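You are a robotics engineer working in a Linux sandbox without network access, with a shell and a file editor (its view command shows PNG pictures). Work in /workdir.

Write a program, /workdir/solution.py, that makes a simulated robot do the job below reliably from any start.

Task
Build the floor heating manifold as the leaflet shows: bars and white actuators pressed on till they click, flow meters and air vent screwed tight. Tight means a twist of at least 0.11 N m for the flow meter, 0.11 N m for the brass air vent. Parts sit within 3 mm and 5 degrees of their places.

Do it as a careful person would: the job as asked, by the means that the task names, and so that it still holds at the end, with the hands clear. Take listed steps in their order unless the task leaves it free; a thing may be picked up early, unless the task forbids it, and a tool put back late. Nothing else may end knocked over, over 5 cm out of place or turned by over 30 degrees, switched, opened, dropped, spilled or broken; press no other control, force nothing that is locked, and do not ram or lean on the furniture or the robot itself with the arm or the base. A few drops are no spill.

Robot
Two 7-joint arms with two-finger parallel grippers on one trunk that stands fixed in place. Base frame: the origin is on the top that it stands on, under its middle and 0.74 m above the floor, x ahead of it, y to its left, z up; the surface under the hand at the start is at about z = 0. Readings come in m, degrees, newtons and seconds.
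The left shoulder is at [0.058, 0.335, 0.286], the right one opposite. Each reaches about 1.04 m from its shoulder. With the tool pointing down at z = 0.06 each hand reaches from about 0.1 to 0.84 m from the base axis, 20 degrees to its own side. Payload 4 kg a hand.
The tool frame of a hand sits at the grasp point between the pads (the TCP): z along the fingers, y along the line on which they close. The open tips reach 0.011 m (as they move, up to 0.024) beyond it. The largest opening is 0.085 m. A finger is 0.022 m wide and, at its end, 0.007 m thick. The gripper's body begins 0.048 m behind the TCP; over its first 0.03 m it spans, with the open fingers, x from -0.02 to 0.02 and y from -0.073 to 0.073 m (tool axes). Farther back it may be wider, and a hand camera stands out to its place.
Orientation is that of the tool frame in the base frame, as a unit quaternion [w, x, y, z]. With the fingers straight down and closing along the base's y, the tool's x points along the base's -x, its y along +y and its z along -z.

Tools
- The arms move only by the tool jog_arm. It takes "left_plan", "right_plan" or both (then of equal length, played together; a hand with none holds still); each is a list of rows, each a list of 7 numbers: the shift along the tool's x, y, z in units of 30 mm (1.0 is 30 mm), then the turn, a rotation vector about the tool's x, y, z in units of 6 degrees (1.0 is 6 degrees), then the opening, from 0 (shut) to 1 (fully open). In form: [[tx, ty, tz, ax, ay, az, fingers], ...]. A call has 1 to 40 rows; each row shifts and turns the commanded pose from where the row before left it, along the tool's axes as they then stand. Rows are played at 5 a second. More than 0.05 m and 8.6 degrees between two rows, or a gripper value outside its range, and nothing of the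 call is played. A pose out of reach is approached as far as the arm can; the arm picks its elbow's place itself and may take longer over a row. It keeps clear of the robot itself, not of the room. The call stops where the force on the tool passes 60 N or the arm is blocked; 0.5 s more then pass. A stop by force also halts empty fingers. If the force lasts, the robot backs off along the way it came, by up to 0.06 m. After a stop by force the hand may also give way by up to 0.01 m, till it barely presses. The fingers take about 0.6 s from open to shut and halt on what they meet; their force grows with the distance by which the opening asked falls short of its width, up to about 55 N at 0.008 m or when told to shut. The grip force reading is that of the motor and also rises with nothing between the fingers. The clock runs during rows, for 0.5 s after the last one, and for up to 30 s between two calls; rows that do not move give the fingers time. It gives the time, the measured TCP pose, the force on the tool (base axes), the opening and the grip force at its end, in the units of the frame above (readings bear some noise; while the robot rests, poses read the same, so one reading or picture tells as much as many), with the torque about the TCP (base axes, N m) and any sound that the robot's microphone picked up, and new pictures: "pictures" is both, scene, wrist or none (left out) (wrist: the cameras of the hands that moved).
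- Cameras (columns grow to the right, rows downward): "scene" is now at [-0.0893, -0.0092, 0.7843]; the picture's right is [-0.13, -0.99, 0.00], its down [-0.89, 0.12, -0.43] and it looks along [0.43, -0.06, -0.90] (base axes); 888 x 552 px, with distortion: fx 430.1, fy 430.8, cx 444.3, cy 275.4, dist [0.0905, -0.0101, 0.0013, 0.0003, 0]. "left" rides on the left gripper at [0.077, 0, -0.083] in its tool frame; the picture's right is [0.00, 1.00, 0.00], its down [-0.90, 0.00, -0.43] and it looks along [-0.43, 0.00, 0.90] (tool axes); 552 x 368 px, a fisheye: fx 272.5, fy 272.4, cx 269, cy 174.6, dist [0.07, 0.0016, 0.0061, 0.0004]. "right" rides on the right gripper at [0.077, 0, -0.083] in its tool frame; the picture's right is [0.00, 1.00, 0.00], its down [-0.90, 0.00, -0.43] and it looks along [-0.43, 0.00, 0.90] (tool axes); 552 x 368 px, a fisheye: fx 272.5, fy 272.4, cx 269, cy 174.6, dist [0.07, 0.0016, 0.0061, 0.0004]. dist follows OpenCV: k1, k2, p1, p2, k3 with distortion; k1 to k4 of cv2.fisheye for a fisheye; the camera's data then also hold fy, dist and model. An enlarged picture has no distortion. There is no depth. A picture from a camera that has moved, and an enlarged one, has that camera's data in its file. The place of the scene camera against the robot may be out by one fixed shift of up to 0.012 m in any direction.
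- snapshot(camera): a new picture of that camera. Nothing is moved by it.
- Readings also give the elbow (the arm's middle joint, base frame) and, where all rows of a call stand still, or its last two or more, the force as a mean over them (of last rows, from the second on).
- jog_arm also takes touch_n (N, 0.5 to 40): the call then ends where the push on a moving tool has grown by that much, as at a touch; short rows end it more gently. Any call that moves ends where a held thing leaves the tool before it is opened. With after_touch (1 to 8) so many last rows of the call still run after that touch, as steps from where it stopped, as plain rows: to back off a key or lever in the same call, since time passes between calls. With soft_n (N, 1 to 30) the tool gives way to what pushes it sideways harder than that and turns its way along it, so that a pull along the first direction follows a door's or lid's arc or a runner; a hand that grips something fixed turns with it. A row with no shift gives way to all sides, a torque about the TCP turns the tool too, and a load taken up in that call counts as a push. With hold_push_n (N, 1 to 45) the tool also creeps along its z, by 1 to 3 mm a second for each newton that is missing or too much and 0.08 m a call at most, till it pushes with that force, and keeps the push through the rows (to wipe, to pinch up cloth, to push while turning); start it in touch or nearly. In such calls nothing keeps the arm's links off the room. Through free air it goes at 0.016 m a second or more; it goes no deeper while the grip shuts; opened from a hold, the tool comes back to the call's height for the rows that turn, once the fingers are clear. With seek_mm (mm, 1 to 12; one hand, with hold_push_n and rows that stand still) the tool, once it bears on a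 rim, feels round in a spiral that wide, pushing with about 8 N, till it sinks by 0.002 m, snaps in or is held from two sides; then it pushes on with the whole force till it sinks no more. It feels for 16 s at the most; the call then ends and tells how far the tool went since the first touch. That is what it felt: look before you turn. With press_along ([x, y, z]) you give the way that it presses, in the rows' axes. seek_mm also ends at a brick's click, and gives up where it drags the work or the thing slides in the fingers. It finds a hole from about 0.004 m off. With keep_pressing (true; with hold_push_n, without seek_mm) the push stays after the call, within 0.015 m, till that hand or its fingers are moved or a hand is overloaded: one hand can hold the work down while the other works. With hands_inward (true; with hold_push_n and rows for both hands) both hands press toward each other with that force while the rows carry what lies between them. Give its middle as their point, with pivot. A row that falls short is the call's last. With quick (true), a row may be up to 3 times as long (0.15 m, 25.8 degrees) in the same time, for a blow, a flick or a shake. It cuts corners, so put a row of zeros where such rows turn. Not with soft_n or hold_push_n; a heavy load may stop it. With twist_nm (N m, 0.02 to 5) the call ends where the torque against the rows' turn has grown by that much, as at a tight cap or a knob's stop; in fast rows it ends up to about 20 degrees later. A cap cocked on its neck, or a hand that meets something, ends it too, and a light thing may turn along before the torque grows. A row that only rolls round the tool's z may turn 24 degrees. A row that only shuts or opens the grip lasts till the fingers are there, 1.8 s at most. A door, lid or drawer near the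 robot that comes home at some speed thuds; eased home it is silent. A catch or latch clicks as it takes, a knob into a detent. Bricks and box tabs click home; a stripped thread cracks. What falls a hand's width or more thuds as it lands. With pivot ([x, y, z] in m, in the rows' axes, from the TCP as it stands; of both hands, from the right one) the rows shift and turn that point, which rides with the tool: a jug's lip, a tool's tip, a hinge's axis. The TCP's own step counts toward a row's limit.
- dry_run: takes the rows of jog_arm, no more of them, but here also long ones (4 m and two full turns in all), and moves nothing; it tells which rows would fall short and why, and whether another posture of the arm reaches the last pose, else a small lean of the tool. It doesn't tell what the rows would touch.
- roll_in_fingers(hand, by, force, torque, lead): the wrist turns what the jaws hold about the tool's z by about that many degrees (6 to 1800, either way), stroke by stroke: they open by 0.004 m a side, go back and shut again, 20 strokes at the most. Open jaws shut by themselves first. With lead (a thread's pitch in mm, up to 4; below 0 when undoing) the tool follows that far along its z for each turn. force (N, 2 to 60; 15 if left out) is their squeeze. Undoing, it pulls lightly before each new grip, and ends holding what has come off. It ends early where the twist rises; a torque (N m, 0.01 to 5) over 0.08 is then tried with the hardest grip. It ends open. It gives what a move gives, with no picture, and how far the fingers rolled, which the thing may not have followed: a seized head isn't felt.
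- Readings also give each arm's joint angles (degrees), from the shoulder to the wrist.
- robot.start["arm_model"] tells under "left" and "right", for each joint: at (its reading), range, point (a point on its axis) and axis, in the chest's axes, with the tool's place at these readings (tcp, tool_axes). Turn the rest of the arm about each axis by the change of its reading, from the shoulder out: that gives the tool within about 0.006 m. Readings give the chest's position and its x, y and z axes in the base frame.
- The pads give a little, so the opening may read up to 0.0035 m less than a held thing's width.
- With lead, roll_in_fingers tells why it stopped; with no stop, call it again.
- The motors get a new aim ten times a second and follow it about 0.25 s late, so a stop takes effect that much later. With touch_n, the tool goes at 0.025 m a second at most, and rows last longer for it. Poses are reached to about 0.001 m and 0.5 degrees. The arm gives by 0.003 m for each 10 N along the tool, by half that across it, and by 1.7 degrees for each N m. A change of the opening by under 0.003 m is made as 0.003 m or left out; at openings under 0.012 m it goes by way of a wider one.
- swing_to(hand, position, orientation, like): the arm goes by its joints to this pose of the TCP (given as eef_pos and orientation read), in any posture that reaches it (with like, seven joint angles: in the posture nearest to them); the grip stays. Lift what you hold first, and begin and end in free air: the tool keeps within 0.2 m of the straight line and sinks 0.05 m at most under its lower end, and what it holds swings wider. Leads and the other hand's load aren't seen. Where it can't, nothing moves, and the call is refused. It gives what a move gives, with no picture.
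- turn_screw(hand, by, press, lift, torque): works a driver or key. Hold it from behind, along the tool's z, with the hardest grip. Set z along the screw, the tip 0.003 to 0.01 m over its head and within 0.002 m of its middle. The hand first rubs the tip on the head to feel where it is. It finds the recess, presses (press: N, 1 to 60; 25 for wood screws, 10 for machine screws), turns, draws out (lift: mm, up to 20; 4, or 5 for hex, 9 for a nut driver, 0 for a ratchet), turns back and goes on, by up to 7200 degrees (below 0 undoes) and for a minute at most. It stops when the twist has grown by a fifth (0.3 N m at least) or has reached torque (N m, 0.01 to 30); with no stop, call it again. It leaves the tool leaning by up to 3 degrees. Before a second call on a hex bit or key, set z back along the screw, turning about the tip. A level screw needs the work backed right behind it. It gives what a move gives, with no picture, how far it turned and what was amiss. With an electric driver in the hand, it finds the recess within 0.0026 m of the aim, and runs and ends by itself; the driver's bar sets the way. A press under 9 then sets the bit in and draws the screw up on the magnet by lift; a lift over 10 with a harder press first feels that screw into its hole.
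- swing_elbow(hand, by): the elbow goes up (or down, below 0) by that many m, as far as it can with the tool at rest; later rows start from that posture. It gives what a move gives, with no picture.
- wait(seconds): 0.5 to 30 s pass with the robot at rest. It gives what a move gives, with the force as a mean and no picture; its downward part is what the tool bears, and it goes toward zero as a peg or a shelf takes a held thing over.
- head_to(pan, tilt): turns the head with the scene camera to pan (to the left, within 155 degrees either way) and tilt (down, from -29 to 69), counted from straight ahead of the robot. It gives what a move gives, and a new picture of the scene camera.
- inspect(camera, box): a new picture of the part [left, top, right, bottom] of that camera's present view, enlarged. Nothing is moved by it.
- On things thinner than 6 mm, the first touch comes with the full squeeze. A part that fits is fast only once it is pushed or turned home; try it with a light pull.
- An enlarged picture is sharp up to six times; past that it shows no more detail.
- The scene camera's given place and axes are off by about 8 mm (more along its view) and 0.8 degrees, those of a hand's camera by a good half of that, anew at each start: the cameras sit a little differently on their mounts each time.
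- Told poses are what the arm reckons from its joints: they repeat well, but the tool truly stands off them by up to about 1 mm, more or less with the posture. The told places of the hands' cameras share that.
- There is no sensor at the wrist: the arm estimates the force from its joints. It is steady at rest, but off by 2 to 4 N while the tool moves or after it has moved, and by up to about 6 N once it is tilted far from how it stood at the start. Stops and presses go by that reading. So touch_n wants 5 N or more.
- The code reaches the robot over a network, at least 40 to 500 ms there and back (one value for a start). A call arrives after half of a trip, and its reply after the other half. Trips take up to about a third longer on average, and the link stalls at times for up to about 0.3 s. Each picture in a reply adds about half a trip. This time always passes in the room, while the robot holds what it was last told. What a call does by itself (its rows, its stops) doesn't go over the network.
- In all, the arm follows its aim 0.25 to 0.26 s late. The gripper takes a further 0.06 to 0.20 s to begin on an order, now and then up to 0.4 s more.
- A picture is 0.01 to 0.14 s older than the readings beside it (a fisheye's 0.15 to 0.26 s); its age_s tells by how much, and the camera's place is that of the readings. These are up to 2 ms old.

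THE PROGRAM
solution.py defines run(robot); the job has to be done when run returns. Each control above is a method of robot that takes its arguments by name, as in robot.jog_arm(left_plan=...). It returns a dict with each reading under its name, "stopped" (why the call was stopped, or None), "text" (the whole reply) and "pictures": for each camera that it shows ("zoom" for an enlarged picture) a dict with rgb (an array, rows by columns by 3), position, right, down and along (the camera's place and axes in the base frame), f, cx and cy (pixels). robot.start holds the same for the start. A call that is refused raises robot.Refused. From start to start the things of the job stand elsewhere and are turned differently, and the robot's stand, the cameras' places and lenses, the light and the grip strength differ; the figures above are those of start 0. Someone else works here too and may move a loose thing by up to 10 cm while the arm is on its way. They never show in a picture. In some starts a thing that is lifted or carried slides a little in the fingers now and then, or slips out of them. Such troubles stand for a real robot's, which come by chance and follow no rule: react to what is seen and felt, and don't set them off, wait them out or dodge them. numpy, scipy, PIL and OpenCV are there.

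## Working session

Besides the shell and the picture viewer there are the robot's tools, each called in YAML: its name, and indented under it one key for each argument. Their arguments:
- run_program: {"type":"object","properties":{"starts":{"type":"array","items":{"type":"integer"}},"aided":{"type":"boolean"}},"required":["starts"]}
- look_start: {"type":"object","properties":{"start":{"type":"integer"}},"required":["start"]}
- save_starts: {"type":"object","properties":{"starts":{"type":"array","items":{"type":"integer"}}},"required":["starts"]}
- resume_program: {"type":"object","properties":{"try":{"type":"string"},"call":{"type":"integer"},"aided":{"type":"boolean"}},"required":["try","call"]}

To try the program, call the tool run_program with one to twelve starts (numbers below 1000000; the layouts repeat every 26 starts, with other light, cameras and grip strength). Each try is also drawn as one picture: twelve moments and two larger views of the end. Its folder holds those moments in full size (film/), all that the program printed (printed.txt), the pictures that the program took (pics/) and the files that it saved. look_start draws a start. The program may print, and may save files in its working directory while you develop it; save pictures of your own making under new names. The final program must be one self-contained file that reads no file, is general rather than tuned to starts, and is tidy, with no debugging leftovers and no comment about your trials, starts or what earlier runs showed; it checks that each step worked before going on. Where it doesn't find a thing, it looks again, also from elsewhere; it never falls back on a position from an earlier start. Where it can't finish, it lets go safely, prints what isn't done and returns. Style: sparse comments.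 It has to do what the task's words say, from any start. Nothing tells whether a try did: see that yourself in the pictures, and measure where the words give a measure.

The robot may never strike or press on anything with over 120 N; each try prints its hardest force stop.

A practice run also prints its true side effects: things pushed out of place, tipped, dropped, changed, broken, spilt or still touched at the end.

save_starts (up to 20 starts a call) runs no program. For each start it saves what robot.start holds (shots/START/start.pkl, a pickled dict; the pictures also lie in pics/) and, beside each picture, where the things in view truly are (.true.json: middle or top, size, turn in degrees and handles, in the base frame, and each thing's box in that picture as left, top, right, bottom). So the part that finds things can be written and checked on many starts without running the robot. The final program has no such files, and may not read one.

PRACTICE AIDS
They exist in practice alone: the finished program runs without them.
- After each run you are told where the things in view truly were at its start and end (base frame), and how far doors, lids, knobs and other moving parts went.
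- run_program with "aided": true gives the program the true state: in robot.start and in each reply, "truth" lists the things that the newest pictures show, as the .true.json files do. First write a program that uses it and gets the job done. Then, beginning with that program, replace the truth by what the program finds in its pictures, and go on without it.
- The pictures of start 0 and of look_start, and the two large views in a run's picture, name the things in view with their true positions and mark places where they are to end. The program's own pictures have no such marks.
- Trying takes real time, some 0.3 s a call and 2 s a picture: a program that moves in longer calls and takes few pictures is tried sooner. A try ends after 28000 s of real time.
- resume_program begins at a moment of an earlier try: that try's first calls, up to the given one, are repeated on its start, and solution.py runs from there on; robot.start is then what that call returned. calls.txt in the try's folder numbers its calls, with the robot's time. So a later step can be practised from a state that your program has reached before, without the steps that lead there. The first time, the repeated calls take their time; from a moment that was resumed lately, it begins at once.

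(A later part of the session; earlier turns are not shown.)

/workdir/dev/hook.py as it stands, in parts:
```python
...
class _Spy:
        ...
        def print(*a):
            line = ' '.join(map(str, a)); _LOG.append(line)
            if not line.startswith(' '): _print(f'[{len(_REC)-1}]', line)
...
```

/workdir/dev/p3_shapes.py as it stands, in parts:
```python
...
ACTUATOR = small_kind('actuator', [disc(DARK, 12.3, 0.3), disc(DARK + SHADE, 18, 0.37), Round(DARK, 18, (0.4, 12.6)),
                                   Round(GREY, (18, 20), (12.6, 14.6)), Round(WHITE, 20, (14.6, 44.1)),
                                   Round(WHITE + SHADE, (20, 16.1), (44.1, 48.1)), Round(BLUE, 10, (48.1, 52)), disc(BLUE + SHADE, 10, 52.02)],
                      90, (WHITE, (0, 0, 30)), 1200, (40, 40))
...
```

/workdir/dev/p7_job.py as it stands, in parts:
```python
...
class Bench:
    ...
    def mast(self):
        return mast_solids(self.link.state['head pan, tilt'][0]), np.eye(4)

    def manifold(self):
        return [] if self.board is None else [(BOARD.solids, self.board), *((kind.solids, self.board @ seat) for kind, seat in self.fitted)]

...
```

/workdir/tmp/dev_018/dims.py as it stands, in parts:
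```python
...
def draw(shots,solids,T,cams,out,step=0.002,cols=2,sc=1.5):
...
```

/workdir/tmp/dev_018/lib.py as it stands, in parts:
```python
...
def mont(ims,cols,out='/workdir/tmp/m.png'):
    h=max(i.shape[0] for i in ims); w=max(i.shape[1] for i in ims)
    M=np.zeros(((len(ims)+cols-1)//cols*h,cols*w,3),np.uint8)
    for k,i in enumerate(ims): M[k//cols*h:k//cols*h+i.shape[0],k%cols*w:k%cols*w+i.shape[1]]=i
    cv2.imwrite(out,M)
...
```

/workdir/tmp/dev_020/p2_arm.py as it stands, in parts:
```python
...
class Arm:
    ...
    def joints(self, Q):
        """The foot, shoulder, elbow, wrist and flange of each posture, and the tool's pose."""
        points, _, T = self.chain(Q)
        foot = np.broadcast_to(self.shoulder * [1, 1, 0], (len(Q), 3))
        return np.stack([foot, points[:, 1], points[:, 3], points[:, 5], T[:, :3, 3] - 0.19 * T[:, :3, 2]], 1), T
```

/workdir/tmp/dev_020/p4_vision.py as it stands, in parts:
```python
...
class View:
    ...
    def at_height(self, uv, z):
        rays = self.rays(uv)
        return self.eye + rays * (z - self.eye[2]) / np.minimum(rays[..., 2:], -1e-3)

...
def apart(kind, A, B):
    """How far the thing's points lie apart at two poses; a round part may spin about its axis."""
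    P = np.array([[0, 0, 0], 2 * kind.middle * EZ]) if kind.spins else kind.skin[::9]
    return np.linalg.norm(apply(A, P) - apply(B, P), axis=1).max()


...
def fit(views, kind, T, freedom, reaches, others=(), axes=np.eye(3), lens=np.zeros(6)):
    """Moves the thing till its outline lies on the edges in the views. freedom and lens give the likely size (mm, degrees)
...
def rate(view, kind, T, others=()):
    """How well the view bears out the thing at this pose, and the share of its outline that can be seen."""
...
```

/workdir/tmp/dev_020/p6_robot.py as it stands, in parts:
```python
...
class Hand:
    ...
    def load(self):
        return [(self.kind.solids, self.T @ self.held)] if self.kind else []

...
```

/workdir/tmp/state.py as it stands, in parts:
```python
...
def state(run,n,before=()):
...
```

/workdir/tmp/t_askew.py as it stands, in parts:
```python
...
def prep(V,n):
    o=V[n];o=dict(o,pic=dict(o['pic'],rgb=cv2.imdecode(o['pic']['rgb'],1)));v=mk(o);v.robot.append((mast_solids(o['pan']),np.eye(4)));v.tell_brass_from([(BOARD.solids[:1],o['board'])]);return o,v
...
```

```bash
cd /workdir && cat tmp/t_askew.py | head -30; cat dev/lib.py; OPENBLAS_NUM_THREADS=1 timeout 500 python3 tmp/state.py 2>&1 | cut -c1-260
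```

```text
exec(open('/workdir/tmp/t_close.py').read().split("if __name__")[0])
def prep(V,n):
    o=V[n];o=dict(o,pic=dict(o['pic'],rgb=cv2.imdecode(o['pic']['rgb'],1)));v=mk(o);v.robot.append((mast_solids(o['pan']),np.eye(4)));v.tell_brass_from([(BOARD.solids[:1],o['board'])]);return o,v
def test(run,ns,name,show=True):
    V=views(run);ov=[prep(V,n) for n in ns];j=job_for(ov[0][0]);kind=KIND[name];_TRUTH[0]=ov[0][0]['truth'];vs=[v for _,v in ov];best=(0,None)
    print(run,ns,[v.eye.round(2)*100 for v in vs])
    for k in range(len(vs)):
        w=vs[k:]+vs[:k]
        for uv in j.strays(w[0],kind)[:3]:
            t=time.process_time();s,T=recognise_askew(w,kind,uv,j.manifold());best=max(best,(s,T),key=lambda x:x[0])
            print('   ',ns[k],w[0].at_height(uv,.03)*1000,'%.2f'%s,T is not None and _err(kind,T),'%.1fs'%(time.process_time()-t))
    if show and best[1] is not None: cv2.imwrite('/workdir/tmp/m.png',np.hstack([crop(o,v,[(kind.solids,best[1])],apply(best[1],kind.middle),kind.size*1.3,500) for o,v in ov]))
if __name__=='__main__':
    test(sys.argv[1],list(map(int,sys.argv[3:])),sys.argv[2])
import pickle,json,time,sys,os,glob
for _f in ('p1_geom','p2_arm','p3_shapes','p4_vision','p5_plan'):
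    if os.path.exists(f'/workdir/dev/{_f}.py'): exec(compile(open(f'/workdir/dev/{_f}.py').read(),_f,'exec'))
np.set_printoptions(suppress=True,precision=2,linewidth=200)
def draw(view,bodies,rgb,scale=1,col=(0,255,0),im=None,step=.002):
    if im is None: im=cv2.resize(np.ascontiguousarray(rgb[:,:,::-1]),None,fx=scale,fy=scale,interpolation=cv2.INTER_CUBIC)
    for solids,T in bodies:
        P=outline(solids,T,view.eye,step)[0]
        P=P[(P-view.eye)@view.T[:3,2]>0.01]
        for p in view.project(P):
            if abs(p).max()<5000: cv2.circle(im,tuple(np.round((p+.5)*scale-.5).astype(int)),0,col,-1)
    return im
def mont(ims,cols,out='/workdir/tmp/m.png'):
    h=max(i.shape[0] for i in ims); w=max(i.shape[1] for i in ims)
    M=np.zeros(((len(ims)+cols-1)//cols*h,cols*w,3),np.uint8)
    for k,i in enumerate(ims): M[k//cols*h:k//cols*h+i.shape[0],k%cols*w:k%cols*w+i.shape[1]]=i
    cv2.imwrite(out,M)
def classes(v):
    c=v.colours;im=np.full((*v.shape,3),110.)
    for k,col in ((RED,(0,0,255)),(BLUE,(255,80,0)),(BRASS,(0,220,255)),(WHITE,(255,255,255)),(DARK,(0,0,0))):
        im=im*(1-c[k][...,None])+c[k][...,None]*np.array(col)
    return im.astype(np.uint8)
020_start25 [ 407.4 -201.3   14.7] [ 0.1 10.   0.3] leaflet [ 456.5 -167.7    0.9] [('air vent', array([ 407.4, -201.3,   14.7]))]
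  handy_grasps 0 with table only 19
  spare_grasps 0 with table only 68
020_start12 [ 125.1 -316.2   20. ] [ 2.1 -9.8  0. ] leaflet [ 480.  -243.9    0.9] [('actuator', array([ 125.1, -316.2,   20. ]))]
  handy_grasps 0 with table only 31
  spare_grasps 0 with table only 110
020_start20 [400.5  20.9  17.1] [  0.6 -10.    0. ] leaflet [422.1  36.1   0.9] [('red bar', array([400.5,  20.9,  17.1])), ('air vent', array([355.2,  15.3,  14.7]))]
  handy_grasps 0 with table only 10
  spare_grasps 0 with table only 20
020_start10 [89.1 19.7 20. ] [ 0. 10.  0.] leaflet [ 512.7 -145.5    0.9] [('actuator', array([89.1, 19.7, 20. ]))]
  handy_grasps 0 with table only 31
  spare_grasps 16 with table only 110
     left 72 n 6 goal gap [28.2 14.8 13.7] via gap [30. 30. 30.] postures 126 ways 81
     left 60 n 4 goal gap [7.7 7.7 4.7] via gap [30. 30. 30.] postures 0 ways 0
     left 47 n 2 goal gap [3.3 3.3] via gap [28.3 28.3] postures 0 ways 0
     left 52 n 4 goal gap [6.2 6.2 4.1] via gap [30.  30.  26.8] postures 0 ways 0
     right 72 n 6 goal gap [28.2 14.8 13.7] via gap [30. 30. 30.] postures 120 ways 77
     right 60 n 4 goal gap [7.7 7.7 4.7] via gap [29.6 17.5  3.9] postures 90 ways 0
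     right 47 n 2 goal gap [3.3 3.3] via gap [28.3 17.4] postures 45 ways 0
     right 52 n 4 goal gap [6.2 6.2 4.1] via gap [26.8 26.8 20.1] postures 96 ways 0
```

```bash
cd /workdir && cat tmp/pv.py; python3 tmp/pv.py 020_start10 835 841
```

```text
# montage of recorded views: python3 tmp/pv.py RUN n n n
import sys,pickle,cv2,numpy as np
V={o['n']:o for o in pickle.load(open(f'/workdir/runs/{sys.argv[1]}/rec.pkl','rb'))[1]}
if len(sys.argv)==2 or ':' in sys.argv[2]:
    a,b=map(int,sys.argv[2].split(':')) if len(sys.argv)>2 else (0,10**6)
    print([(n,o['by'],o['side']) for n,o in V.items() if a<=n<=b]);sys.exit()
ims=[]
for n in map(int,sys.argv[2:]):
    im=cv2.imdecode(V[n]['pic']['rgb'],1)[...,::-1];s=500/im.shape[0];im=cv2.resize(im,None,fx=s,fy=s).copy();cv2.putText(im,str(n),(5,25),0,.8,(0,255,255),2);ims.append(im)
rows=[];cur=[]
for im in ims:
    if sum(i.shape[1] for i in cur)+im.shape[1]>1600: rows.append(cur);cur=[]
    cur.append(im)
rows.append(cur);rows=[np.hstack(r) for r in rows];W=max(r.shape[1] for r in rows)
cv2.imwrite('/workdir/tmp/m.png',np.vstack([np.pad(r,((0,0),(0,W-r.shape[1]),(0,0))) for r in rows]))
```

View /workdir/tmp/m.png

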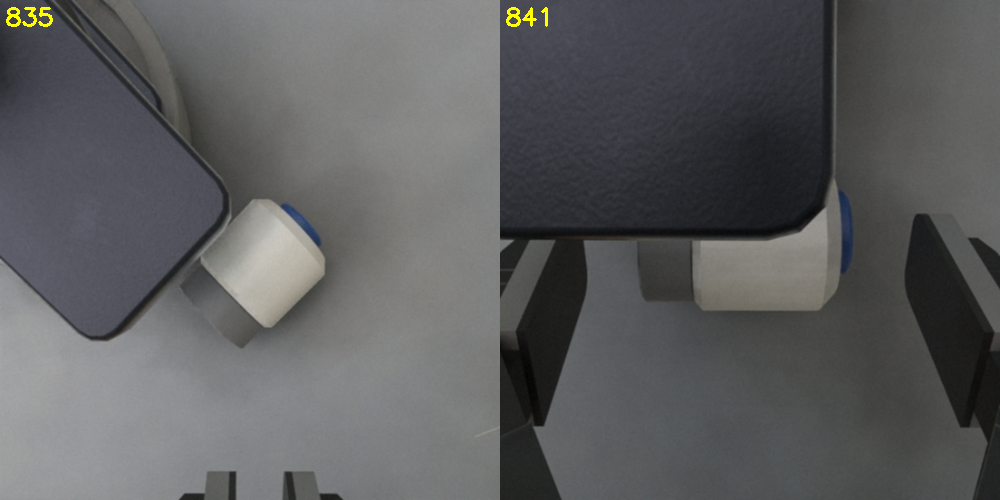

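```bash
cd /workdir && cat > tmp/t_plate.py <<'E'
exec(open("/workdir/tmp/state.py").read().rsplit("if __name__",1)[0])
j,V=state('020_start10',835)
th=[t for t in j.loose if t.kind is ACTUATOR and t.close][0]
ims=[]
for n in (835,841):
    o,v=prep(V,n)
    T=fit([v],th.kind,th.T,[3,3,0,0,0,3],[5,3,2,1.2],j.manifold())
    print(n,rate(v,th.kind,th.T,j.manifold()),rate(v,th.kind,T,j.manifold()),apart(th.kind,T,th.T)*1000,o['pan'])
    im=draw(v,[j.mast()],o['pic']['rgb'],1);im=draw(v,[th.body],None,1,(0,0,255),im);ims.append(im)
    for uv in ([[228*552/500,195*552/500],[100*552/500,340*552/500]] if n==835 else [[(835-500)*552/500,190*552/500],[(770-500)*552/500,238*552/500]]):
        print([v.at_height(np.array(uv),z)*1000 for z in (.1,.115)])
mont(ims,2)
E
OPENBLAS_NUM_THREADS=1 python3 tmp/t_plate.py
```

```text
835 (np.float32(0.76352024), np.float64(0.7231075697211156)) (np.float32(0.7632772), np.float64(0.7231075697211156)) 0.018790597011586578 -0.1
[array([ 69.4,  26.1, 100. ]), array([ 71. ,  25.1, 115. ])]
[array([ 71. , -25.4, 100. ]), array([ 72.4, -21.6, 115. ])]
841 (0.0, 0.0) (0.0, 0.0) 0.0 -0.1
[array([ 69. ,  28.9, 100. ]), array([ 67.2,  26.1, 115. ])]
[array([ 75.2,  20.6, 100. ]), array([ 72.2,  19.5, 115. ])]
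```

View /workdir/tmp/m.png

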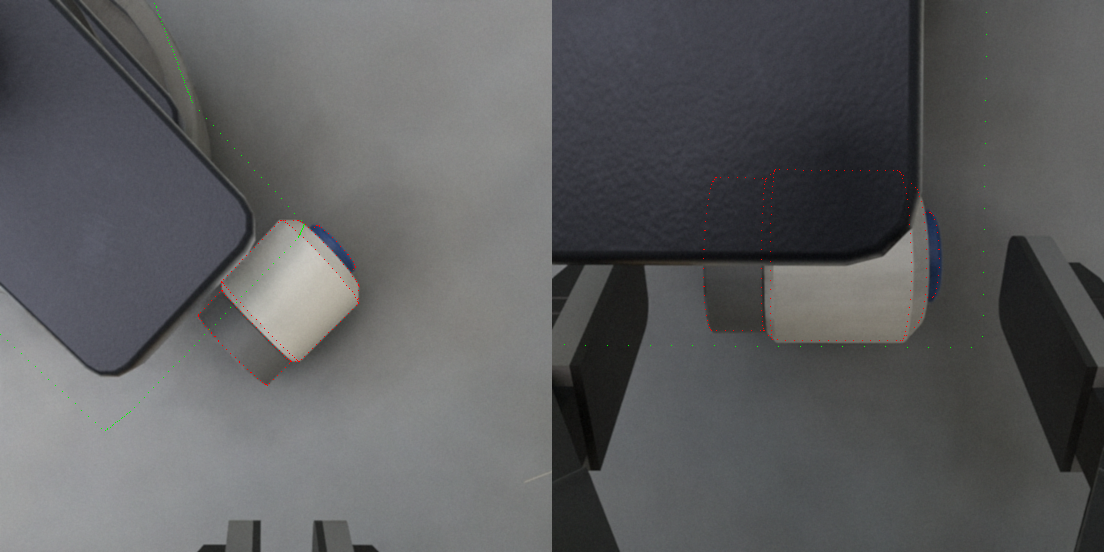

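```bash
cd /workdir && grep -v "travel\|^        \|refit_board\|observe $\|stopped in row" runs/020_start17/log.txt | cut -c1-170 | tail -32; python3 tmp/pv.py 020_start17 515:600
```

```text
  [823] 2316s cpu 9.3 examine actuator at [ -79.2 -674.9   30. ] NONE
  [840] build FAILED no actuator is to be found
actuator: no actuator is to be found
  [867] 2414s cpu 5.4 examine actuator at [-91.5 -98.8  30. ] NONE
  [889] 2481s cpu 17.8 examine actuator at [-94.7 129.2  30. ] NONE
      [892] swing_to the left forearm leant on something, up to 37 N stopped (left hand): the arm was blocked (forearm on something outside); the commanded pose is now th
      [893] swing_to the left forearm leant on something, up to 6 N
  [928] 2574s cpu 6.4 examine actuator at [ -62.6 -304.1   30. ] NONE
  [965] 2651s cpu 17.0 examine actuator at [491.7 -73.   30. ] NONE
  [986] 2709s cpu 16.8 examine actuator at [490.9  33.   30. ] NONE
  [1001] 2754s cpu 12.3 examine actuator at [ 634.6 -177.3   30. ] NONE
  [1024] 2816s cpu 1.4 examine actuator at [ 270.6 -237.3   30. ] NONE
  [1030] 2828s cpu 1.4 examine actuator at [ 370.9 -221.2   30. ] NONE
  [1041] 2850s cpu 6.8 examine actuator at [ -78.6 -674.2   30. ] NONE
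  [1061] build FAILED no actuator is to be found
actuator: no actuator is to be found
  [1091] 2957s cpu 6.4 examine actuator at [-89.4 -96.8  30. ] NONE
  [1104] examine FAILED there is no way to look there
  [1133] 3085s cpu 14.1 examine actuator at [-53. -74.  30.] NONE
  [1174] 3176s cpu 3.9 examine actuator at [ -59.8 -319.1   30. ] NONE
  [1183] 3192s cpu 6.5 examine actuator at [  66.7 -680.8   30. ] NONE
  [1225] 3284s cpu 4.2 examine actuator at [ -71.9 -208.3   30. ] NONE
  [1225] examine FAILED there is no way to look there
  [1255] 3356s cpu 7.0 examine actuator at [ 633.5 -177.5   30. ] NONE
  [1270] 3392s cpu 13.8 examine actuator at [ -33.8 -654.2   30. ] NONE
  [1296] 3456s cpu 14.3 examine actuator at [492.  186.8  30. ] NONE
  [1321] 3526s cpu 17.7 examine actuator at [-34.5  85.9  30. ] NONE
  [1338] 3573s cpu 13.3 examine actuator at [ -79.8 -675.8   30. ] NONE
  [1358] build FAILED no actuator is to be found
actuator: no actuator is to be found
Not fitted: actuator
calls 1358 cpu 620 wall 3459
[(521, 'on_seat', 'right'), (523, 'look_over', 'right'), (527, 'examine', 'left'), (529, 'examine', 'left'), (537, 'examine', 'right'), (549, 'examine', 'left'), (552, 'examine', 'left'), (556, 'examine', 'left'), (566, 'look_over', None), (573, 'examine', 'right'), (576, 'examine', 'right'), (584, 'examine', 'left'), (589, 'examine', 'right'), (598, 'examine', 'left')]
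```

```bash
cd /workdir && grep -n "\[88[0-9]\]\|\[89[0-9]\]" runs/020_start17/log.txt | cut -c1-260; grep -h "leant" runs/01[6-9]_*/log.txt runs/020_*/log.txt | cut -c1-200 | head -20; grep "survey_room" runs/020_start17/log.txt; cat > tmp/t_lean.py <<'E'
exec(open("/workdir/tmp/state.py").read().rsplit("if __name__",1)[0])
rec,V=pickle.load(open(f'/workdir/runs/020_start17/rec.pkl','rb'))
for k in range(888,895):
    n,a,r=rec[k]
    if isinstance(r,str): print(k,n,r);continue
    print(k,n,a.get('hand'),np.array(r['left_eef_pos'])*1000,np.array(r['left_elbow'])*1000,r['left_joint angles'],'R',np.array(r['right_eef_pos'])*1000,np.array(r['right_elbow'])*1000, a.get('like'))
    if k==892: print(r['text'][:900])
E
OPENBLAS_NUM_THREADS=1 python3 tmp/t_lean.py | cut -c1-330
```

```text
414:  [880] 2454s cpu 0.1 travel right [ 399.7 -320.   660.2] z [ 7.1  0.  -7.1] q [  5. -18.   0.  70.   3.  83.  -3.] cost 0.00 n 1
415:  [883] 2465s cpu 3.5 travel left [-58.6 129.  168.5] z [-4.4 -0.  -9. ] q [ 79.   3.  -6. 142. -39.  44. -54.] cost 1.57 n 145
416:  [888] 2481s cpu 2.2 travel left [-189.9   64.2  115.8] z [ 5.   5.  -7.1] q [ -20.  -70. -114.   74.  -34.  109.  -90.] cost 0.96 n 140
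417:  [889] 2481s cpu 17.8 examine actuator at [-94.7 129.2  30. ] NONE
418:      [892] swing_to the left forearm leant on something, up to 37 N stopped (left hand): the arm was blocked (forearm on something outside); the commanded pose is now the measured one
419:  [892] travel FAILED the left arm was stopped: stopped (left hand): the arm was blocked (forearm on something outside); the commanded pose is now the measured one
420:      [893] swing_to the left forearm leant on something, up to 6 N
421:  [898] 2512s cpu 0.6 travel left [399.8 318.7 659.8] z [ 7.1 -0.1 -7. ] q [  4. -18.   0.  70.   3.  82.  -4.] cost 0.00 n 1
422:  [899] 2512s cpu 0.7 observe 
      [892] swing_to the left forearm leant on something, up to 37 N stopped (left hand): the arm was blocked (forearm on something outside); the commanded pose is now the measured one
      [893] swing_to the left forearm leant on something, up to 6 N
  [10] 25s cpu 6.6 survey_room edge 0.5480000000000003 board [308.8 -63.7   0. ] leaflet [509.7  44.9   0.9]
888 swing_to left [-189.9   64.2  115.8] [-319.  210.  425.] [-19.7, -69.9, -113.7, 74.1, -34.0, 109.0, -89.5] R [ 399.7 -319.7  660. ] [ -66.1 -346.2  686.9] [-19.692550185535833, -70.05358230999373, -113.40757911900181, 74.06611853116875, -34.246341475167355, 109.24599898032545, -89.36081499723076]Traceback (most recent call last):
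  File "/workdir/tmp/t_lean.py", line 6, in <module>
    print(k,n,a.get('hand'),np.array(r['left_eef_pos'])*1000,np.array(r['left_elbow'])*1000,r['left_joint angles'],'R',np.array(r['right_eef_pos'])*1000,np.array(r['right_elbow'])*1000, a.get('like'))
                                     ~^^^^^^^^^^^^^^^^
KeyError: 'left_eef_pos'
```

```bash
cd /workdir && sed -i "s/if isinstance(r,str): print/if isinstance(r,str) or 'left_elbow' not in r: print/; s/print(k,n,r);continue/print(k,n,str(r)[:60]);continue/" tmp/t_lean.py; OPENBLAS_NUM_THREADS=1 python3 tmp/t_lean.py | cut -c1-300; ls runs/020_start17 runs/020_start17/film | head -40
```

```text
888 swing_to left [-189.9   64.2  115.8] [-319.  210.  425.] [-19.7, -69.9, -113.7, 74.1, -34.0, 109.0, -89.5] R [ 399.7 -319.7  660. ] [ -66.1 -346.2  686.9] [-19.692550185535833, -70.05358230999373, -113.40757911900181, 74.06611853116875, -34.246341475167355, 109.24599898032545, -89.36081499723076
889 inspect {'stopped': None, 'text': '2.43 times; it has an f, cx and c
890 swing_to left [-198.1  -65.1  268.2] [-346.9  284.9  382.1] [-7.8, -76.0, -77.8, 64.2, -30.6, 101.6, -89.9] R [ 399.6 -319.7  660.1] [ -66.1 -346.2  686.9] [-7.6175296896197295, -75.52110124258326, -78.7, 64.39140517519678, -29.908223882215886, 101.0982344315987, -90.09506497295745]
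891 swing_to left [-400.2  -61.2  366.4] [-345.1  416.   365. ] [10.3, -78.3, -90.1, 54.3, 2.8, 79.4, -87.6] R [ 399.6 -319.7  660.1] [ -66.1 -346.2  686.9] [3.945496312306334, -96.36504262315015, -43.7, 54.83508164841587, -43.06822570573948, 88.9547520741065, -63.694837269521166]
892 swing_to left [-374.9  121.6  446.5] [-266.1  572.   395.9] [34.9, -73.9, -90.5, 69.6, 20.1, 83.0, -74.3] R [ 399.5 -319.7  660.1] [ -66.1 -346.2  686.9] [21.525379920142882, -103.37395100047614, -27.898675186574643, 71.75424750881847, -36.47347551806905, 90.49396195848095, -28.694837269521166]
time_s: 2489.1
left_eef_pos: [-0.3749, 0.1216, 0.4465]
left_orientation: [0.313, 0.543, -0.398, 0.671]
left_wrist_force: [1.0, -1.1, 2.6]
left_ft_torque: [0.4, 0.44, -0.18]
left_grip_width: 0.0517
left_gripper_force: 0.1
left_joint angles: [34.9, -73.9, -90.5, 69.6, 20.1, 83.0, -74.3]
left_elbow: [-0.2661, 0.572, 0.3959]
right_eef_pos: [0.3995, -0.3197, 0.6601]
right_orientation: [0.0, 0.924, 0.001, 0.383]
right_wrist_force: [1.8, 2.1, 1.0]
right_ft_torque: [-0.15, 0.0, -0.2]
right_grip_width: 0.0532
right_gripper_force: 0.1
right_joint angles: [4.6, -17.6, 0.2, 69.9, 3.2, 82.8, -3.4]
right_elbow: [-0.0661, -0.3462, 0.6869]
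the left forearm leant on something, up to 37 N
chest position: [-0.0001, -0.0001, 0.2857]
chest axes: [[1.0, -0.0001, 0.0], [0.0001, 1.0, 0.0], [0.0, 0.0, 1.0]]
head pan, tilt: [0.1, 62.0]
stops so far: 1
stopped (left hand): the arm was blocked (forearm on something
893 swing_to left [-196.9  210.5  730. ] [-259.   520.1  484.9] [29.2, -61.0, -73.9, 65.5, 52.5, 99.4, -73.5] R [ 399.6 -319.7  660.1] [ -66.1 -346.2  686.9] [19.15163584683947, -77.52752138158485, -40.2053267234166, 66.21242487855422, 19.876694842764493, 84.27841005985428, -52.80407150592483]
894 swing_to left [-178.9  521.8  740.3] [-252.8  195.   533.1] [-25.3, -54.9, 82.6, 63.9, -54.3, 102.6, 16.0] R [ 399.6 -319.7  660.1] [ -66.1 -346.2  686.9] [3.403271693678942, -81.15504276316967, 10.089346553166802, 62.824849757108446, 19.65338968552899, 85.55682011970855, -31.30814301184967]
runs/020_start17:
calls.txt
film
film.png
log.txt
pics
printed.txt
rec.pkl
solution.py

runs/020_start17/film:
00_0s.png
01_101s.png
02_232s.png
03_603s.png
04_955s.png
05_1509s.png
06_1896s.png
07_2364s.png
08_2647s.png
09_2899s.png
10_3385s.png
11_3628s.png
```

```bash
cd /workdir && cat > tmp/t_like.py <<'E'
import pickle,glob,numpy as np
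np.set_printoptions(suppress=True,precision=0,linewidth=200)
rows=[]
for f in sorted(glob.glob('/workdir/runs/01[89]_*/rec.pkl')+glob.glob('/workdir/runs/020_*/rec.pkl')):
    rec,V=pickle.load(open(f,'rb'));last={}
    for k,(n,a,r) in enumerate(rec):
        if isinstance(r,str):
            if n=='swing_to': print('REFUSED',f[14:-8],k,np.array(a['like']),r[:110])
            continue
        if n=='swing_to':
            h=a['hand'];rows.append((f[14:-8],k,h,np.array(a['like']),np.array(r[h+'_joint angles']),np.array(r[h+'_elbow']),np.array(r[h+'_eef_pos']),last.get(h)))
        for h in ('left','right'):
            if h+'_joint angles' in r: last[h]=np.array(r[h+'_joint angles'])
pickle.dump(rows,open('/workdir/tmp/like.pkl','wb'))
d=np.array([np.abs(r[3]-r[4]).max() for r in rows]);print(len(rows),[(t,(d>t).sum()) for t in (2,5,10,20,40)])
for r,e in zip(rows,d):
    if e>10: print(r[0],r[1],r[2],r[3],r[4],'elbow',r[5]*1000,'tcp',r[6]*1000)
E
python3 tmp/t_like.py > tmp/like.txt; grep -c REFUSED tmp/like.txt; grep REFUSED tmp/like.txt | cut -c1-200 | head -12; grep -v REFUSED tmp/like.txt | cut -c1-200 | head -60; cat dev/p2_arm.py
```

```text
6
REFUSED 018_start10 189 [ 3. -0.  6. 47. 18. 44. 17.] it found no way there; nothing moved
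REFUSED 018_start10 192 [  1.  -1.  11.  75.  33. -25.  35.] it found no way there; nothing moved
REFUSED 018_start10 194 [  1.  -1.  11.  75.  33. -25.  35.] it found no way there; nothing moved
REFUSED 018_start14 149 [  40.   15.    6.  118.   83.   -4. -110.] it found no way there; nothing moved
REFUSED 019_start18 576 [ 59.  23.  16. 129.  89. -15. 106.] it found no way there; nothing moved
REFUSED 019_start21 371 [  1.  31.  -8. 128.  89. -27. -34.] it found no way there; nothing moved
7794 [(2, np.int64(2222)), (5, np.int64(545)), (10, np.int64(101)), (20, np.int64(19)), (40, np.int64(5))]
018_start10 215 left [  2.  -4.  -2. 118. 104. -28.  98.] [-12.   1.  -1. 114. 128. -77. 113.] elbow [ 65. 336. 707.] tcp [378. 146. 381.]
018_start10 372 left [ 58.   1.   0. 107. -10.  78. 125.] [ 43.   2. -16. 107. -10.  78. 124.] elbow [ 73. 326. 706.] tcp [158.  68. 303.]
018_start10 407 left [ 58.   1.   0. 107. -10.  78. 125.] [ 43.   2. -16. 107. -10.  78. 125.] elbow [ 74. 325. 706.] tcp [158.  68. 304.]
018_start10 444 left [ 58.   1.   0. 107. -10.  78. 125.] [ 43.   2. -15. 107. -10.  78. 124.] elbow [ 72. 326. 706.] tcp [158.  67. 303.]
018_start10 463 right [-55.  -2.   2.  82.  -4.  81.  59.] [-68.  -2. -11.  82.  -5.  81.  60.] elbow [  49. -317.  706.] tcp [ 296. -649.  473.]
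018_start10 536 right [-41.   0.   0.  78.   6.  84. -72.] [-30.   0.  11.  78.   6.  83. -72.] elbow [  58. -335.  707.] tcp [ 347. -618.  476.]
018_start10 539 right [-39.   0.   2.  78.   5.  83. -71.] [-50.   1.  -8.  78.   5.  84. -71.] elbow [  58. -336.  707.] tcp [ 347. -619.  476.]
018_start11 267 left [  5.   1.   1.  21.   3. 113.  -2.] [ -7.   1. -13.  20.   4. 114.  -2.] elbow [ 67. 336. 707.] tcp [400. 320. 780.]
018_start11 305 right [-28.   2.   0. 115. -13.  60.  80.] [-16.   2.  13. 115. -14.  60.  80.] elbow [  75. -340.  706.] tcp [ 366. -424.  258.]
018_start11 311 right [-28.   3.   0. 115. -13.  60.  80.] [-16.   2.  13. 115. -14.  60.  81.] elbow [  77. -341.  706.] tcp [ 369. -425.  259.]
018_start11 314 right [-28.   3.   0. 115. -13.  60.  80.] [-16.   2.  13. 115. -14.  60.  81.] elbow [  77. -341.  706.] tcp [ 369. -425.  259.]
018_start11 378 right [-25.  -1.   0. 117.  -3.  87. 114.] [-13.  -2.  12. 118.  -2.  87. 114.] elbow [  49. -333.  706.] tcp [ 204. -382.  285.]
018_start11 412 right [  7.  -2.   0. 119.  11.  56. -57.] [ -6.  -2. -12. 119.  11.  56. -56.] elbow [  47. -334.  706.] tcp [ 369. -344.  259.]
018_start11 437 right [  6.  -2.   0. 119.  11.  56. -57.] [ -7.  -1. -13. 119.  11.  56. -56.] elbow [  47. -334.  706.] tcp [ 370. -344.  259.]
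018_start11 490 right [-28.   2.   0. 115. -13.  60.  80.] [-15.   2.  14. 116. -14.  60.  81.] elbow [  73. -339.  706.] tcp [ 366. -425.  259.]
018_start11 497 right [  6.  -2.   0. 119.  11.  56. -57.] [ -6.  -2. -11. 119.  11.  55. -56.] elbow [  46. -334.  706.] tcp [ 369. -345.  258.]
018_start11 534 right [  7.  -2.   0. 119.  11.  56. -57.] [ -7.  -2. -13. 119.  11.  55. -56.] elbow [  46. -334.  706.] tcp [ 369. -344.  259.]
018_start11 537 right [  7.  -2.   0. 119.  11.  56. -57.] [ -7.  -2. -13. 119.  11.  55. -56.] elbow [  46. -334.  706.] tcp [ 370. -345.  259.]
018_start11 583 right [  7.  -2.   0. 119.  11.  56. -57.] [ -6.  -2. -12. 119.  11.  55. -56.] elbow [  46. -334.  706.] tcp [ 370. -344.  259.]
018_start11 586 right [  7.  -2.   0. 119.  11.  56. -57.] [ -6.  -2. -12. 119.  11.  55. -56.] elbow [  46. -334.  706.] tcp [ 370. -344.  259.]
018_start11 629 right [-127.    1.    0.  108.  -10.   79.  129.] [-105.    0.   22.  108.  -10.   79.  130.] elbow [  53. -334.  707.] tcp [ -57. -575.  303.]
018_start11 690 right [-28.   3.   0. 115. -13.  60.  80.] [-16.   2.  13. 115. -14.  60.  80.] elbow [  77. -341.  706.] tcp [ 369. -426.  259.]
018_start11 725 right [-28.   3.   0. 115. -13.  60.  80.] [-16.   2.  12. 115. -14.  60.  80.] elbow [  77. -341.  706.] tcp [ 370. -425.  259.]
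018_start11 821 right [  6.  -2.   0. 119.  11.  56. -57.] [ -9.  -2. -15. 119.  11.  55. -56.] elbow [  46. -334.  706.] tcp [ 370. -345.  260.]
018_start11 1014 left [ 64.  -2.   0. 115.   8.  58. -99.] [  76.   -2.   11.  116.    9.   58. -100.] elbow [ 62. 346. 706.] tcp [235.  56. 278.]
018_start11 1064 right [-66.  -1.   0. 113.  -4.  60. 101.] [-52.  -2.  14. 114.  -4.  60. 100.] elbow [  49. -324.  706.] tcp [ 210. -622.  284.]
018_start11 1096 left [ 16.  29.  -0. 117. -29.  62. -35.] [ -3.  34.   0. 123. -41.  64. -24.] elbow [294. 348. 635.] tcp [291. 162. 136.]
018_start11 1159 right [ -9.  27. -19. 112.  -4.  45.  44.] [-15.  26. -21. 114.  -2.  46.  61.] elbow [ 235. -384.  665.] tcp [ 410. -272.  130.]
018_start12 7 left [  5.   1.   1.  21.   3. 113.  -2.] [ 17.   0.  13.  21.   3. 113.  -2.] elbow [ 65. 334. 707.] tcp [400. 319. 780.]
018_start12 139 left [ 43.  -2.  -0.  98.   8.  65. -70.] [ 53.  -2.  10.  99.   9.  65. -71.] elbow [ 56. 345. 706.] tcp [377.  85. 379.]
018_start12 330 right [-85.  -1.   0. 110.  10.  64. -54.] [-75.  -2.  10. 110.  10.  64. -54.] elbow [  52. -321.  706.] tcp [  40. -665.  303.]
018_start12 342 right [-37.   3.  -0.  75.  -4.  83.  61.] [-28.   2.  10.  75.  -5.  83.  61.] elbow [  75. -344.  706.] tcp [ 415. -571.  482.]
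018_start13 228 left [ 45.   1.   0. 112.  -3.  60. 108.] [ 36.   1. -10. 112.  -2.  60. 107.] elbow [ 69. 330. 707.] tcp [286.  81. 278.]
018_start13 231 left [ 42.   1.  -4. 112.  -2.  60. 107.] [ 52.   1.   7. 112.  -2.  60. 107.] elbow [ 68. 329. 707.] tcp [287.  82. 278.]
018_start13 373 right [ 19.   2.  -0. 132.  -5.  51.  82.] [ 29.   2.  10. 132.  -5.  51.  82.] elbow [  75. -328.  706.] tcp [ 256. -241.  180.]
018_start13 374 right [ -9.   1.   0. 141.  -9.  48. 152.] [ 12.   0.  22. 142.  -9.  48. 152.] elbow [  66. -335.  707.] tcp [ 212. -317.  154.]
018_start15 115 right [-25.  20. -36.  80.  14.  82. -37.] [-24.  20. -13.  74.   9.  90. -46.] elbow [ 190. -394.  681.] tcp [ 468. -468.  350.]
018_start15 137 right [-59.  20. -34. 116. -13.  46. 102.] [-62.  20. -35. 112.  -2.  52. 119.] elbow [ 123. -460.  681.] tcp [ 387. -472.  185.]
018_start15 143 right [-16.   1.   0. 120.   8.  50. -34.] [-32.   1. -16. 119.   8.  50. -34.] elbow [  63. -338.  707.] tcp [ 372. -450.  245.]
018_start15 305 left [  7.  39.  -9. 114. -31.  65.  37.] [ 18.  33. -13. 112. -15.  60.  65.] elbow [280. 264. 638.] tcp [260. 110. 120.]
018_start15 341 left [ 63.  48.   0.  50.  -0.  83. -33.] [ 30.  40.   2.  83. -20.  77. -39.] elbow [298. 198. 607.] tcp [398.  27. 158.]
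018_start15 492 right [  33.   23.  -26.  128.   -4.  -14. -162.] [  22.   23.  -26.  122.  -14.    1. -128.] elbow [ 213. -274.  674.] tcp [400.  63. 184.]
018_start15 593 left [ -6.  33.  -0. 120. -43.  63. -26.] [  4.  26.   3. 121. -29.  51. -72.] elbow [244. 324. 664.] tcp [343. 211. 120.]
018_start15 675 left [ 32.  32.   1.  94. -34.  73. -18.] [  9.  26.   1. 119. -53.  65. -30.] elbow [241. 306. 665.] tcp [332.  65. 202.]
018_start15 721 left [ 58.   1.   0. 107. -10.  78. 125.] [ 46.   2. -13. 107. -10.  78. 124.] elbow [ 72. 326. 706.] tcp [157.  67. 303.]
018_start15 816 left [  43.    1.   -0.   97.    5.   74. -105.] [  33.    2.  -11.   97.    5.   74. -106.] elbow [ 72. 329. 706.] tcp [338.  96. 355.]
018_start16 7 left [  5.   1.   1.  21.   3. 114.  -2.] [ 16.   0.  12.  22.   3. 113.  -2.] elbow [ 63. 335. 707.] tcp [400. 320. 780.]
018_start16 62 right [   0.   15.  -56.  126.   62.    2. -136.] [   1.   15.  -54.  126.   39.    1. -114.] elbow [ 162. -336.  694.] tcp [340.  75. 260.]
018_start16 113 right [-28.  -2.  -1. 105.   9.  70. -90.] [-17.  -2.   9. 105.  10.  70. -90.] elbow [  44. -331.  706.] tcp [ 338. -520.  333.]
018_start16 114 right [-30.   0. -20. 108.  26.  51. -32.] [ -9.  -1.   1. 109.  26.  51. -33.] elbow [  55. -335.  707.] tcp [ 447. -504.  341.]
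018_start3 108 right [  26.   15.  -33.  120.   32.    2. -112.] [  27.   15.  -32.  120.   22.    2. -101.] elbow [ 159. -286.  693.] tcp [340. 124. 260.]
018_start3 201 right [ 41.  35. -18. 116.  -6.  -2. -92.] [ 41.  35. -18. 116. -18.  -2. -80.] elbow [ 244. -179.  633.] tcp [345. 149. 112.]
018_start3 217 left [61. 41.  0. 64. -0. 76. -1.] [ 33.  39.   3.  85. -16.  78. -29.] elbow [284. 193. 614.] tcp [383.  46. 160.]
018_start3 260 right [ 26.  16. -21. 121.  -9.  20.  91.] [ 24.  20. -27. 119. -12.  16.  74.] elbow [ 193. -278.  682.] tcp [344.  60. 187.]
018_start3 337 right [  34.   31.  -16.  123.   -7.   -6. -101.] [ 32.  31. -16. 119. -19.   3. -73.] elbow [ 244. -221.  648.] tcp [394.  60. 112.]
018_start3 446 right [ 45.  -2.  -0.  97.   8.  66. -71.] [ 56.  -2.  10.  97.   8.  66. -72.] elbow [  57. -343.  706.] tcp [367. -74. 385.]
018_start3 577 left [ 32.  36.   0.  83. -21.  81.   9.] [  6.  32.   1. 102. -34.  79. -26.] elbow [285. 313. 641.] tcp [362. 131. 199.]
018_start9 7 left [  5.   1.   1.  21.   3. 113.  -2.] [ 17.   0.  14.  22.   2. 113.  -1.] elbow [ 65. 334. 707.] tcp [400. 320. 780.]
018_start9 263 left [ 49.   0.   0. 117.  11.  55. -55.] [ 34.   1. -16. 117.  11.  55. -55.] elbow [ 66. 333. 707.] tcp [307. 117. 259.]


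# ---------------------------------------------------------------- kinematics

def about(axis, radians):
    K = np.cross(np.eye(3), axis)
    s, c = np.sin(radians)[:, None, None], np.cos(radians)[:, None, None]
    return np.eye(3) + s * K + (1 - c) * (K @ K)


def zyz(R, branch):
    b = branch * np.arccos(np.clip(R[:, 2, 2], -1, 1))
    a = np.arctan2(branch * R[:, 1, 2], branch * R[:, 0, 2])
    rest = (about(EZ, a) @ about(EY, b)).transpose(0, 2, 1) @ R
    return np.column_stack([a, b, np.arctan2(rest[:, 1, 0], rest[:, 0, 0])])


class Arm:
    """Forward and inverse kinematics of one arm; joint angles in degrees, any number of postures at once."""

    def __init__(self, model, chest):
        self.lo, self.hi = np.array(model['range'], float).T
        self.points, self.axes = apply(chest, model['point']), unit(model['axis']) @ chest[:3, :3].T
        axes = np.array(model['tool_axes'], float)
        self.tool = chest @ pose(model['tcp'], frame(axes[2], axes[1]))
        points, axes, tool = self.chain(-np.array([model['at']], float))
        self.points, self.axes, self.tool = points[0], axes[0], tool[0]
        self.signs = np.sign(self.axes[:, 1] + self.axes[:, 2])
        self.shoulder = np.array([*self.points[0, :2], self.points[1, 2]])
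        heights = [*self.points[[1, 3, 5], 2], self.tool[2, 3]]
        self.upper, self.fore, self.hand = np.diff(heights)

    def chain(self, Q):
        Q = np.radians(Q)
        R, t = np.tile(np.eye(3), (len(Q), 1, 1)), np.zeros((len(Q), 3))
        points, axes = [], []
        for i in range(7):
            points.append(R @ self.points[i] + t)
            axes.append(R @ self.axes[i])
            R = R @ about(self.axes[i], Q[:, i])
            t = points[-1] - R @ self.points[i]
        T = np.tile(np.eye(4), (len(Q), 1, 1))
        T[:, :3, :3], T[:, :3, 3] = R, t
        return np.stack(points, 1), np.stack(axes, 1), T @ self.tool

    def fk(self, q):
        return self.chain(np.array([q], float))[2][0]

    def track(self, Q, goals, rounds=5):
        """Least joint motion from Q to the goal poses, and whether each got there."""
        goals = np.broadcast_to(goals, (len(Q), 4, 4))
        for _ in range(rounds + 1):
            points, axes, T = self.chain(Q)
            spin = Rotation.from_matrix(goals[:, :3, :3] @ T[:, :3, :3].transpose(0, 2, 1)).as_rotvec()
            error = np.hstack([goals[:, :3, 3] - T[:, :3, 3], 0.3 * spin])
            J = np.concatenate([np.cross(axes, T[:, None, :3, 3] - points), 0.3 * axes], 2)
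            step = J @ np.linalg.solve(J.transpose(0, 2, 1) @ J + 1e-5 * np.eye(6), error[..., None])
            Q = Q + np.clip(np.degrees(step[..., 0]), -15, 15)
        return Q, np.linalg.norm(error, axis=1) < 3e-4

    def room(self, Q, spare=0):
        return (np.minimum(Q - self.lo, self.hi - Q) - spare).min(-1)

    def postures(self, goals, swivels=(0, 12, -12, 25, -25, 42, -42, 60, -60)):
        """Postures that reach the goal poses: the index of the goal, the joint angles and a measure of strain."""
        goals = np.array(goals).reshape(-1, 4, 4)
        index, swivel, shoulder, wrist = (a.ravel() for a in np.meshgrid(
            np.arange(len(goals)), np.radians(swivels), (1, -1), (1, -1), indexing='ij'))
        reach = goals[index, :3, 3] - self.hand * goals[index, :3, 2] - self.shoulder
        d, u = np.linalg.norm(reach, axis=1), unit(reach)
        side = unit(np.cross(EZ, u))
        up = np.cos(swivel)[:, None] * np.cross(u, side) + np.sin(swivel)[:, None] * side
        lift = np.arccos(np.clip((self.upper ** 2 + d * d - self.fore ** 2) / (2 * self.upper * d), -1, 1))
        bend = np.arccos(np.clip((d * d - self.upper ** 2 - self.fore ** 2) / (2 * self.upper * self.fore), -1, 1))
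        z, y = np.cos(lift)[:, None] * u + np.sin(lift)[:, None] * up, np.cross(up, u)
        upper = np.stack([np.cross(y, z), y, z], 2)
        hand = (upper @ about(EY, bend)).transpose(0, 2, 1) @ goals[index, :3, :3] @ self.tool[:3, :3].T
        Q = np.degrees(np.column_stack([zyz(upper, shoulder), bend, zyz(hand, wrist)])) * self.signs
        keep = (bend > 0.2) & (self.room(Q) > -4) & (np.abs(Q[:, [0, 2]]) < 150).all(1)
        if not keep.any():
            return index[keep], Q[keep], swivel[keep]
        index, swivel = index[keep], swivel[keep]
        Q, reached = self.track(Q[keep], goals[index])
        strain = (np.degrees(swivel) / 45) ** 2 + (Q[:, 2] / 90) ** 2 + (Q[:, 4] / 130) ** 2 + 0.5 * (Q[:, 5] < 0)
        strain += (np.maximum(0, 1 - np.minimum(Q - self.lo, self.hi - Q) / 20) ** 2).sum(1)
        strain += np.maximum(0, 1 - np.abs(Q[:, 5]) / 20) + 5 * np.maximum(0, 1 - np.abs(Q[:, 3]) / 45) ** 2
        keep = reached & (self.room(Q) > 2.5)
        return index[keep], Q[keep], strain[keep]

    def joints(self, Q):
        """The foot, shoulder, elbow, wrist and flange of each posture, and the tool's pose."""
        points, _, T = self.chain(Q)
        foot = np.broadcast_to(self.shoulder * [1, 1, 0], (len(Q), 3))
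        return np.stack([foot, points[:, 1], points[:, 3], points[:, 5], T[:, :3, 3] - 0.19 * T[:, :3, 2]], 1), T
```

```bash
cd /workdir && cat > tmp/t_like2.py <<'E'
exec(open("/workdir/tmp/state.py").read().rsplit("if __name__",1)[0])
np.set_printoptions(suppress=True,precision=0,linewidth=200)
rows=pickle.load(open('/workdir/tmp/like.pkl','rb'))
j,V=state('020_start10',835)
A={h.side:h.arm for h in j.hands};print(A['left'].lo,A['left'].hi)
out=[]
for r in rows:
    J,T=A[r[2]].joints(np.array([r[3],r[4]]))
    out.append((np.linalg.norm(J[0,2]-J[1,2])*1000,np.linalg.norm(T[0,:3,3]-T[1,:3,3])*1000,J[0,2]*1000,r))
print([(t,sum(o[0]>t and o[1]<10 for o in out)) for t in (5,10,20,40,80)])
for e,t,E,r in out:
    if e>20 and t<10: print(r[0],r[1],r[2],'%.0f'%e,r[3],r[4],'want',E,'elbow',r[5]*1000,'tcp',r[6]*1000)
Q=np.array([r[3] for r in rows]);print(np.percentile(Q,[0,0.1,1,5,95,99,99.9,100],axis=0))
E=np.array([o[2] for o in out]);print(np.percentile(E,[0,0.1,1,5,95,99,99.9,100],axis=0))
P=np.array([r[6] for r in rows])*1000;print(np.percentile(P,[0,0.1,1,5,95,99,99.9,100],axis=0))
E
OPENBLAS_NUM_THREADS=1 python3 tmp/t_like2.py | cut -c1-220
```

```text
[-175. -126. -175.    2. -175. -117. -175.] [175. 126. 175. 145. 175. 117. 175.]
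[(5, np.int64(723)), (10, np.int64(123)), (20, np.int64(11)), (40, np.int64(3)), (80, np.int64(3))]
019_start23 400 right 29 [ -79.   40.  -77.  131.   30.   67. -137.] [ -78.   36.  -72.  131.   28.   64. -132.] want [  99. -593.  612.] elbow [ 102. -570.  629.] tcp [ 196. -400.  140.]
019_start23 410 right 26 [ -87.   29.  -81.  130.   20.   70. -124.] [ -87.   25.  -77.  130.   18.   69. -120.] want [  59. -526.  658.] elbow [  60. -503.  670.] tcp [ 182. -394.  182.]
020_start17 570 right 26 [107. -35.  -8. 125.   8.  80. -87.] [101. -36. -10. 125.   7.  79. -83.] want [ 135. -561.  629.] elbow [ 112. -571.  627.] tcp [  44. -199.  329.]
020_start17 597 left 24 [  22.   46. -102.  141.   37.   40. -149.] [  20.   43. -100.  141.   32.   38. -143.] want [341. 233. 584.] elbow [328. 244. 599.] tcp [-59. 131. 169.]
020_start17 599 left 24 [  12.   42. -115.  133.   22.   52. -140.] [  10.   39. -114.  133.   19.   50. -135.] want [336. 285. 601.] elbow [321. 298. 615.] tcp [-59. 131. 233.]
020_start17 668 right 24 [106. -36.  -8. 125.   8.  80. -86.] [100. -36. -10. 125.   6.  80. -82.] want [ 132. -564.  628.] elbow [ 110. -574.  625.] tcp [  46. -201.  332.]
020_start17 845 right 24 [106. -35.  -8. 125.   8.  80. -87.] [101. -36. -10. 125.   6.  80. -83.] want [ 133. -563.  629.] elbow [ 111. -572.  626.] tcp [  45. -200.  332.]
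020_start17 891 left 140 [  4. -96. -44.  55. -43.  89. -64.] [ 10. -78. -90.  54.   3.  79. -88.] want [-356.  366.  235.] elbow [-345.  416.  365.] tcp [-400.  -61.  366.]
020_start17 893 left 139 [ 19. -78. -40.  66.  20.  84. -53.] [ 29. -61. -74.  66.  52.  99. -74.] want [-327.  471.  373.] elbow [-259.  520.  485.] tcp [-197.  210.  730.]
020_start17 894 left 266 [  3. -81.  10.  63.  20.  86. -31.] [-25. -55.  83.  64. -54. 103.  16.] want [-354.  360.  352.] elbow [-253.  195.  533.] tcp [-179.  522.  740.]
020_start17 1066 right 26 [106. -35.  -8. 125.   8.  80. -86.] [100. -36. -10. 125.   6.  79. -82.] want [ 131. -563.  629.] elbow [ 108. -573.  626.] tcp [  46. -199.  332.]
[[-149. -103. -131.   20. -172. -111. -171.]
 [-141.  -50. -101.   21. -118.  -80. -164.]
 [-105.  -30.  -51.   43.  -84.  -30. -158.]
 [ -54.  -20.  -23.   65.  -48.   22. -136.]
 [  71.   45.   14.  131.   22.   90.  120.]
 [  86.   55.   34.  138.   57.  100.  155.]
 [ 146.   62.   64.  142.  106.  113.  166.]
 [ 157.   67.   87.  143.  136.  114.  171.]]
[[-356. -687.  186.]
 [-247. -632.  464.]
 [-122. -523.  527.]
 [ -69. -421.  583.]
 [ 286.  365.  706.]
 [ 339.  427.  707.]
 [ 389.  541.  707.]
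 [ 414.  617.  707.]]
[[-400. -882.   44.]
 [-261. -767.   56.]
 [-107. -678.   97.]
 [ 100. -548.  110.]
 [ 477.  320.  660.]
 [ 546.  416.  676.]
 [ 608.  529. 1077.]
 [ 632.  558. 1305.]]
```

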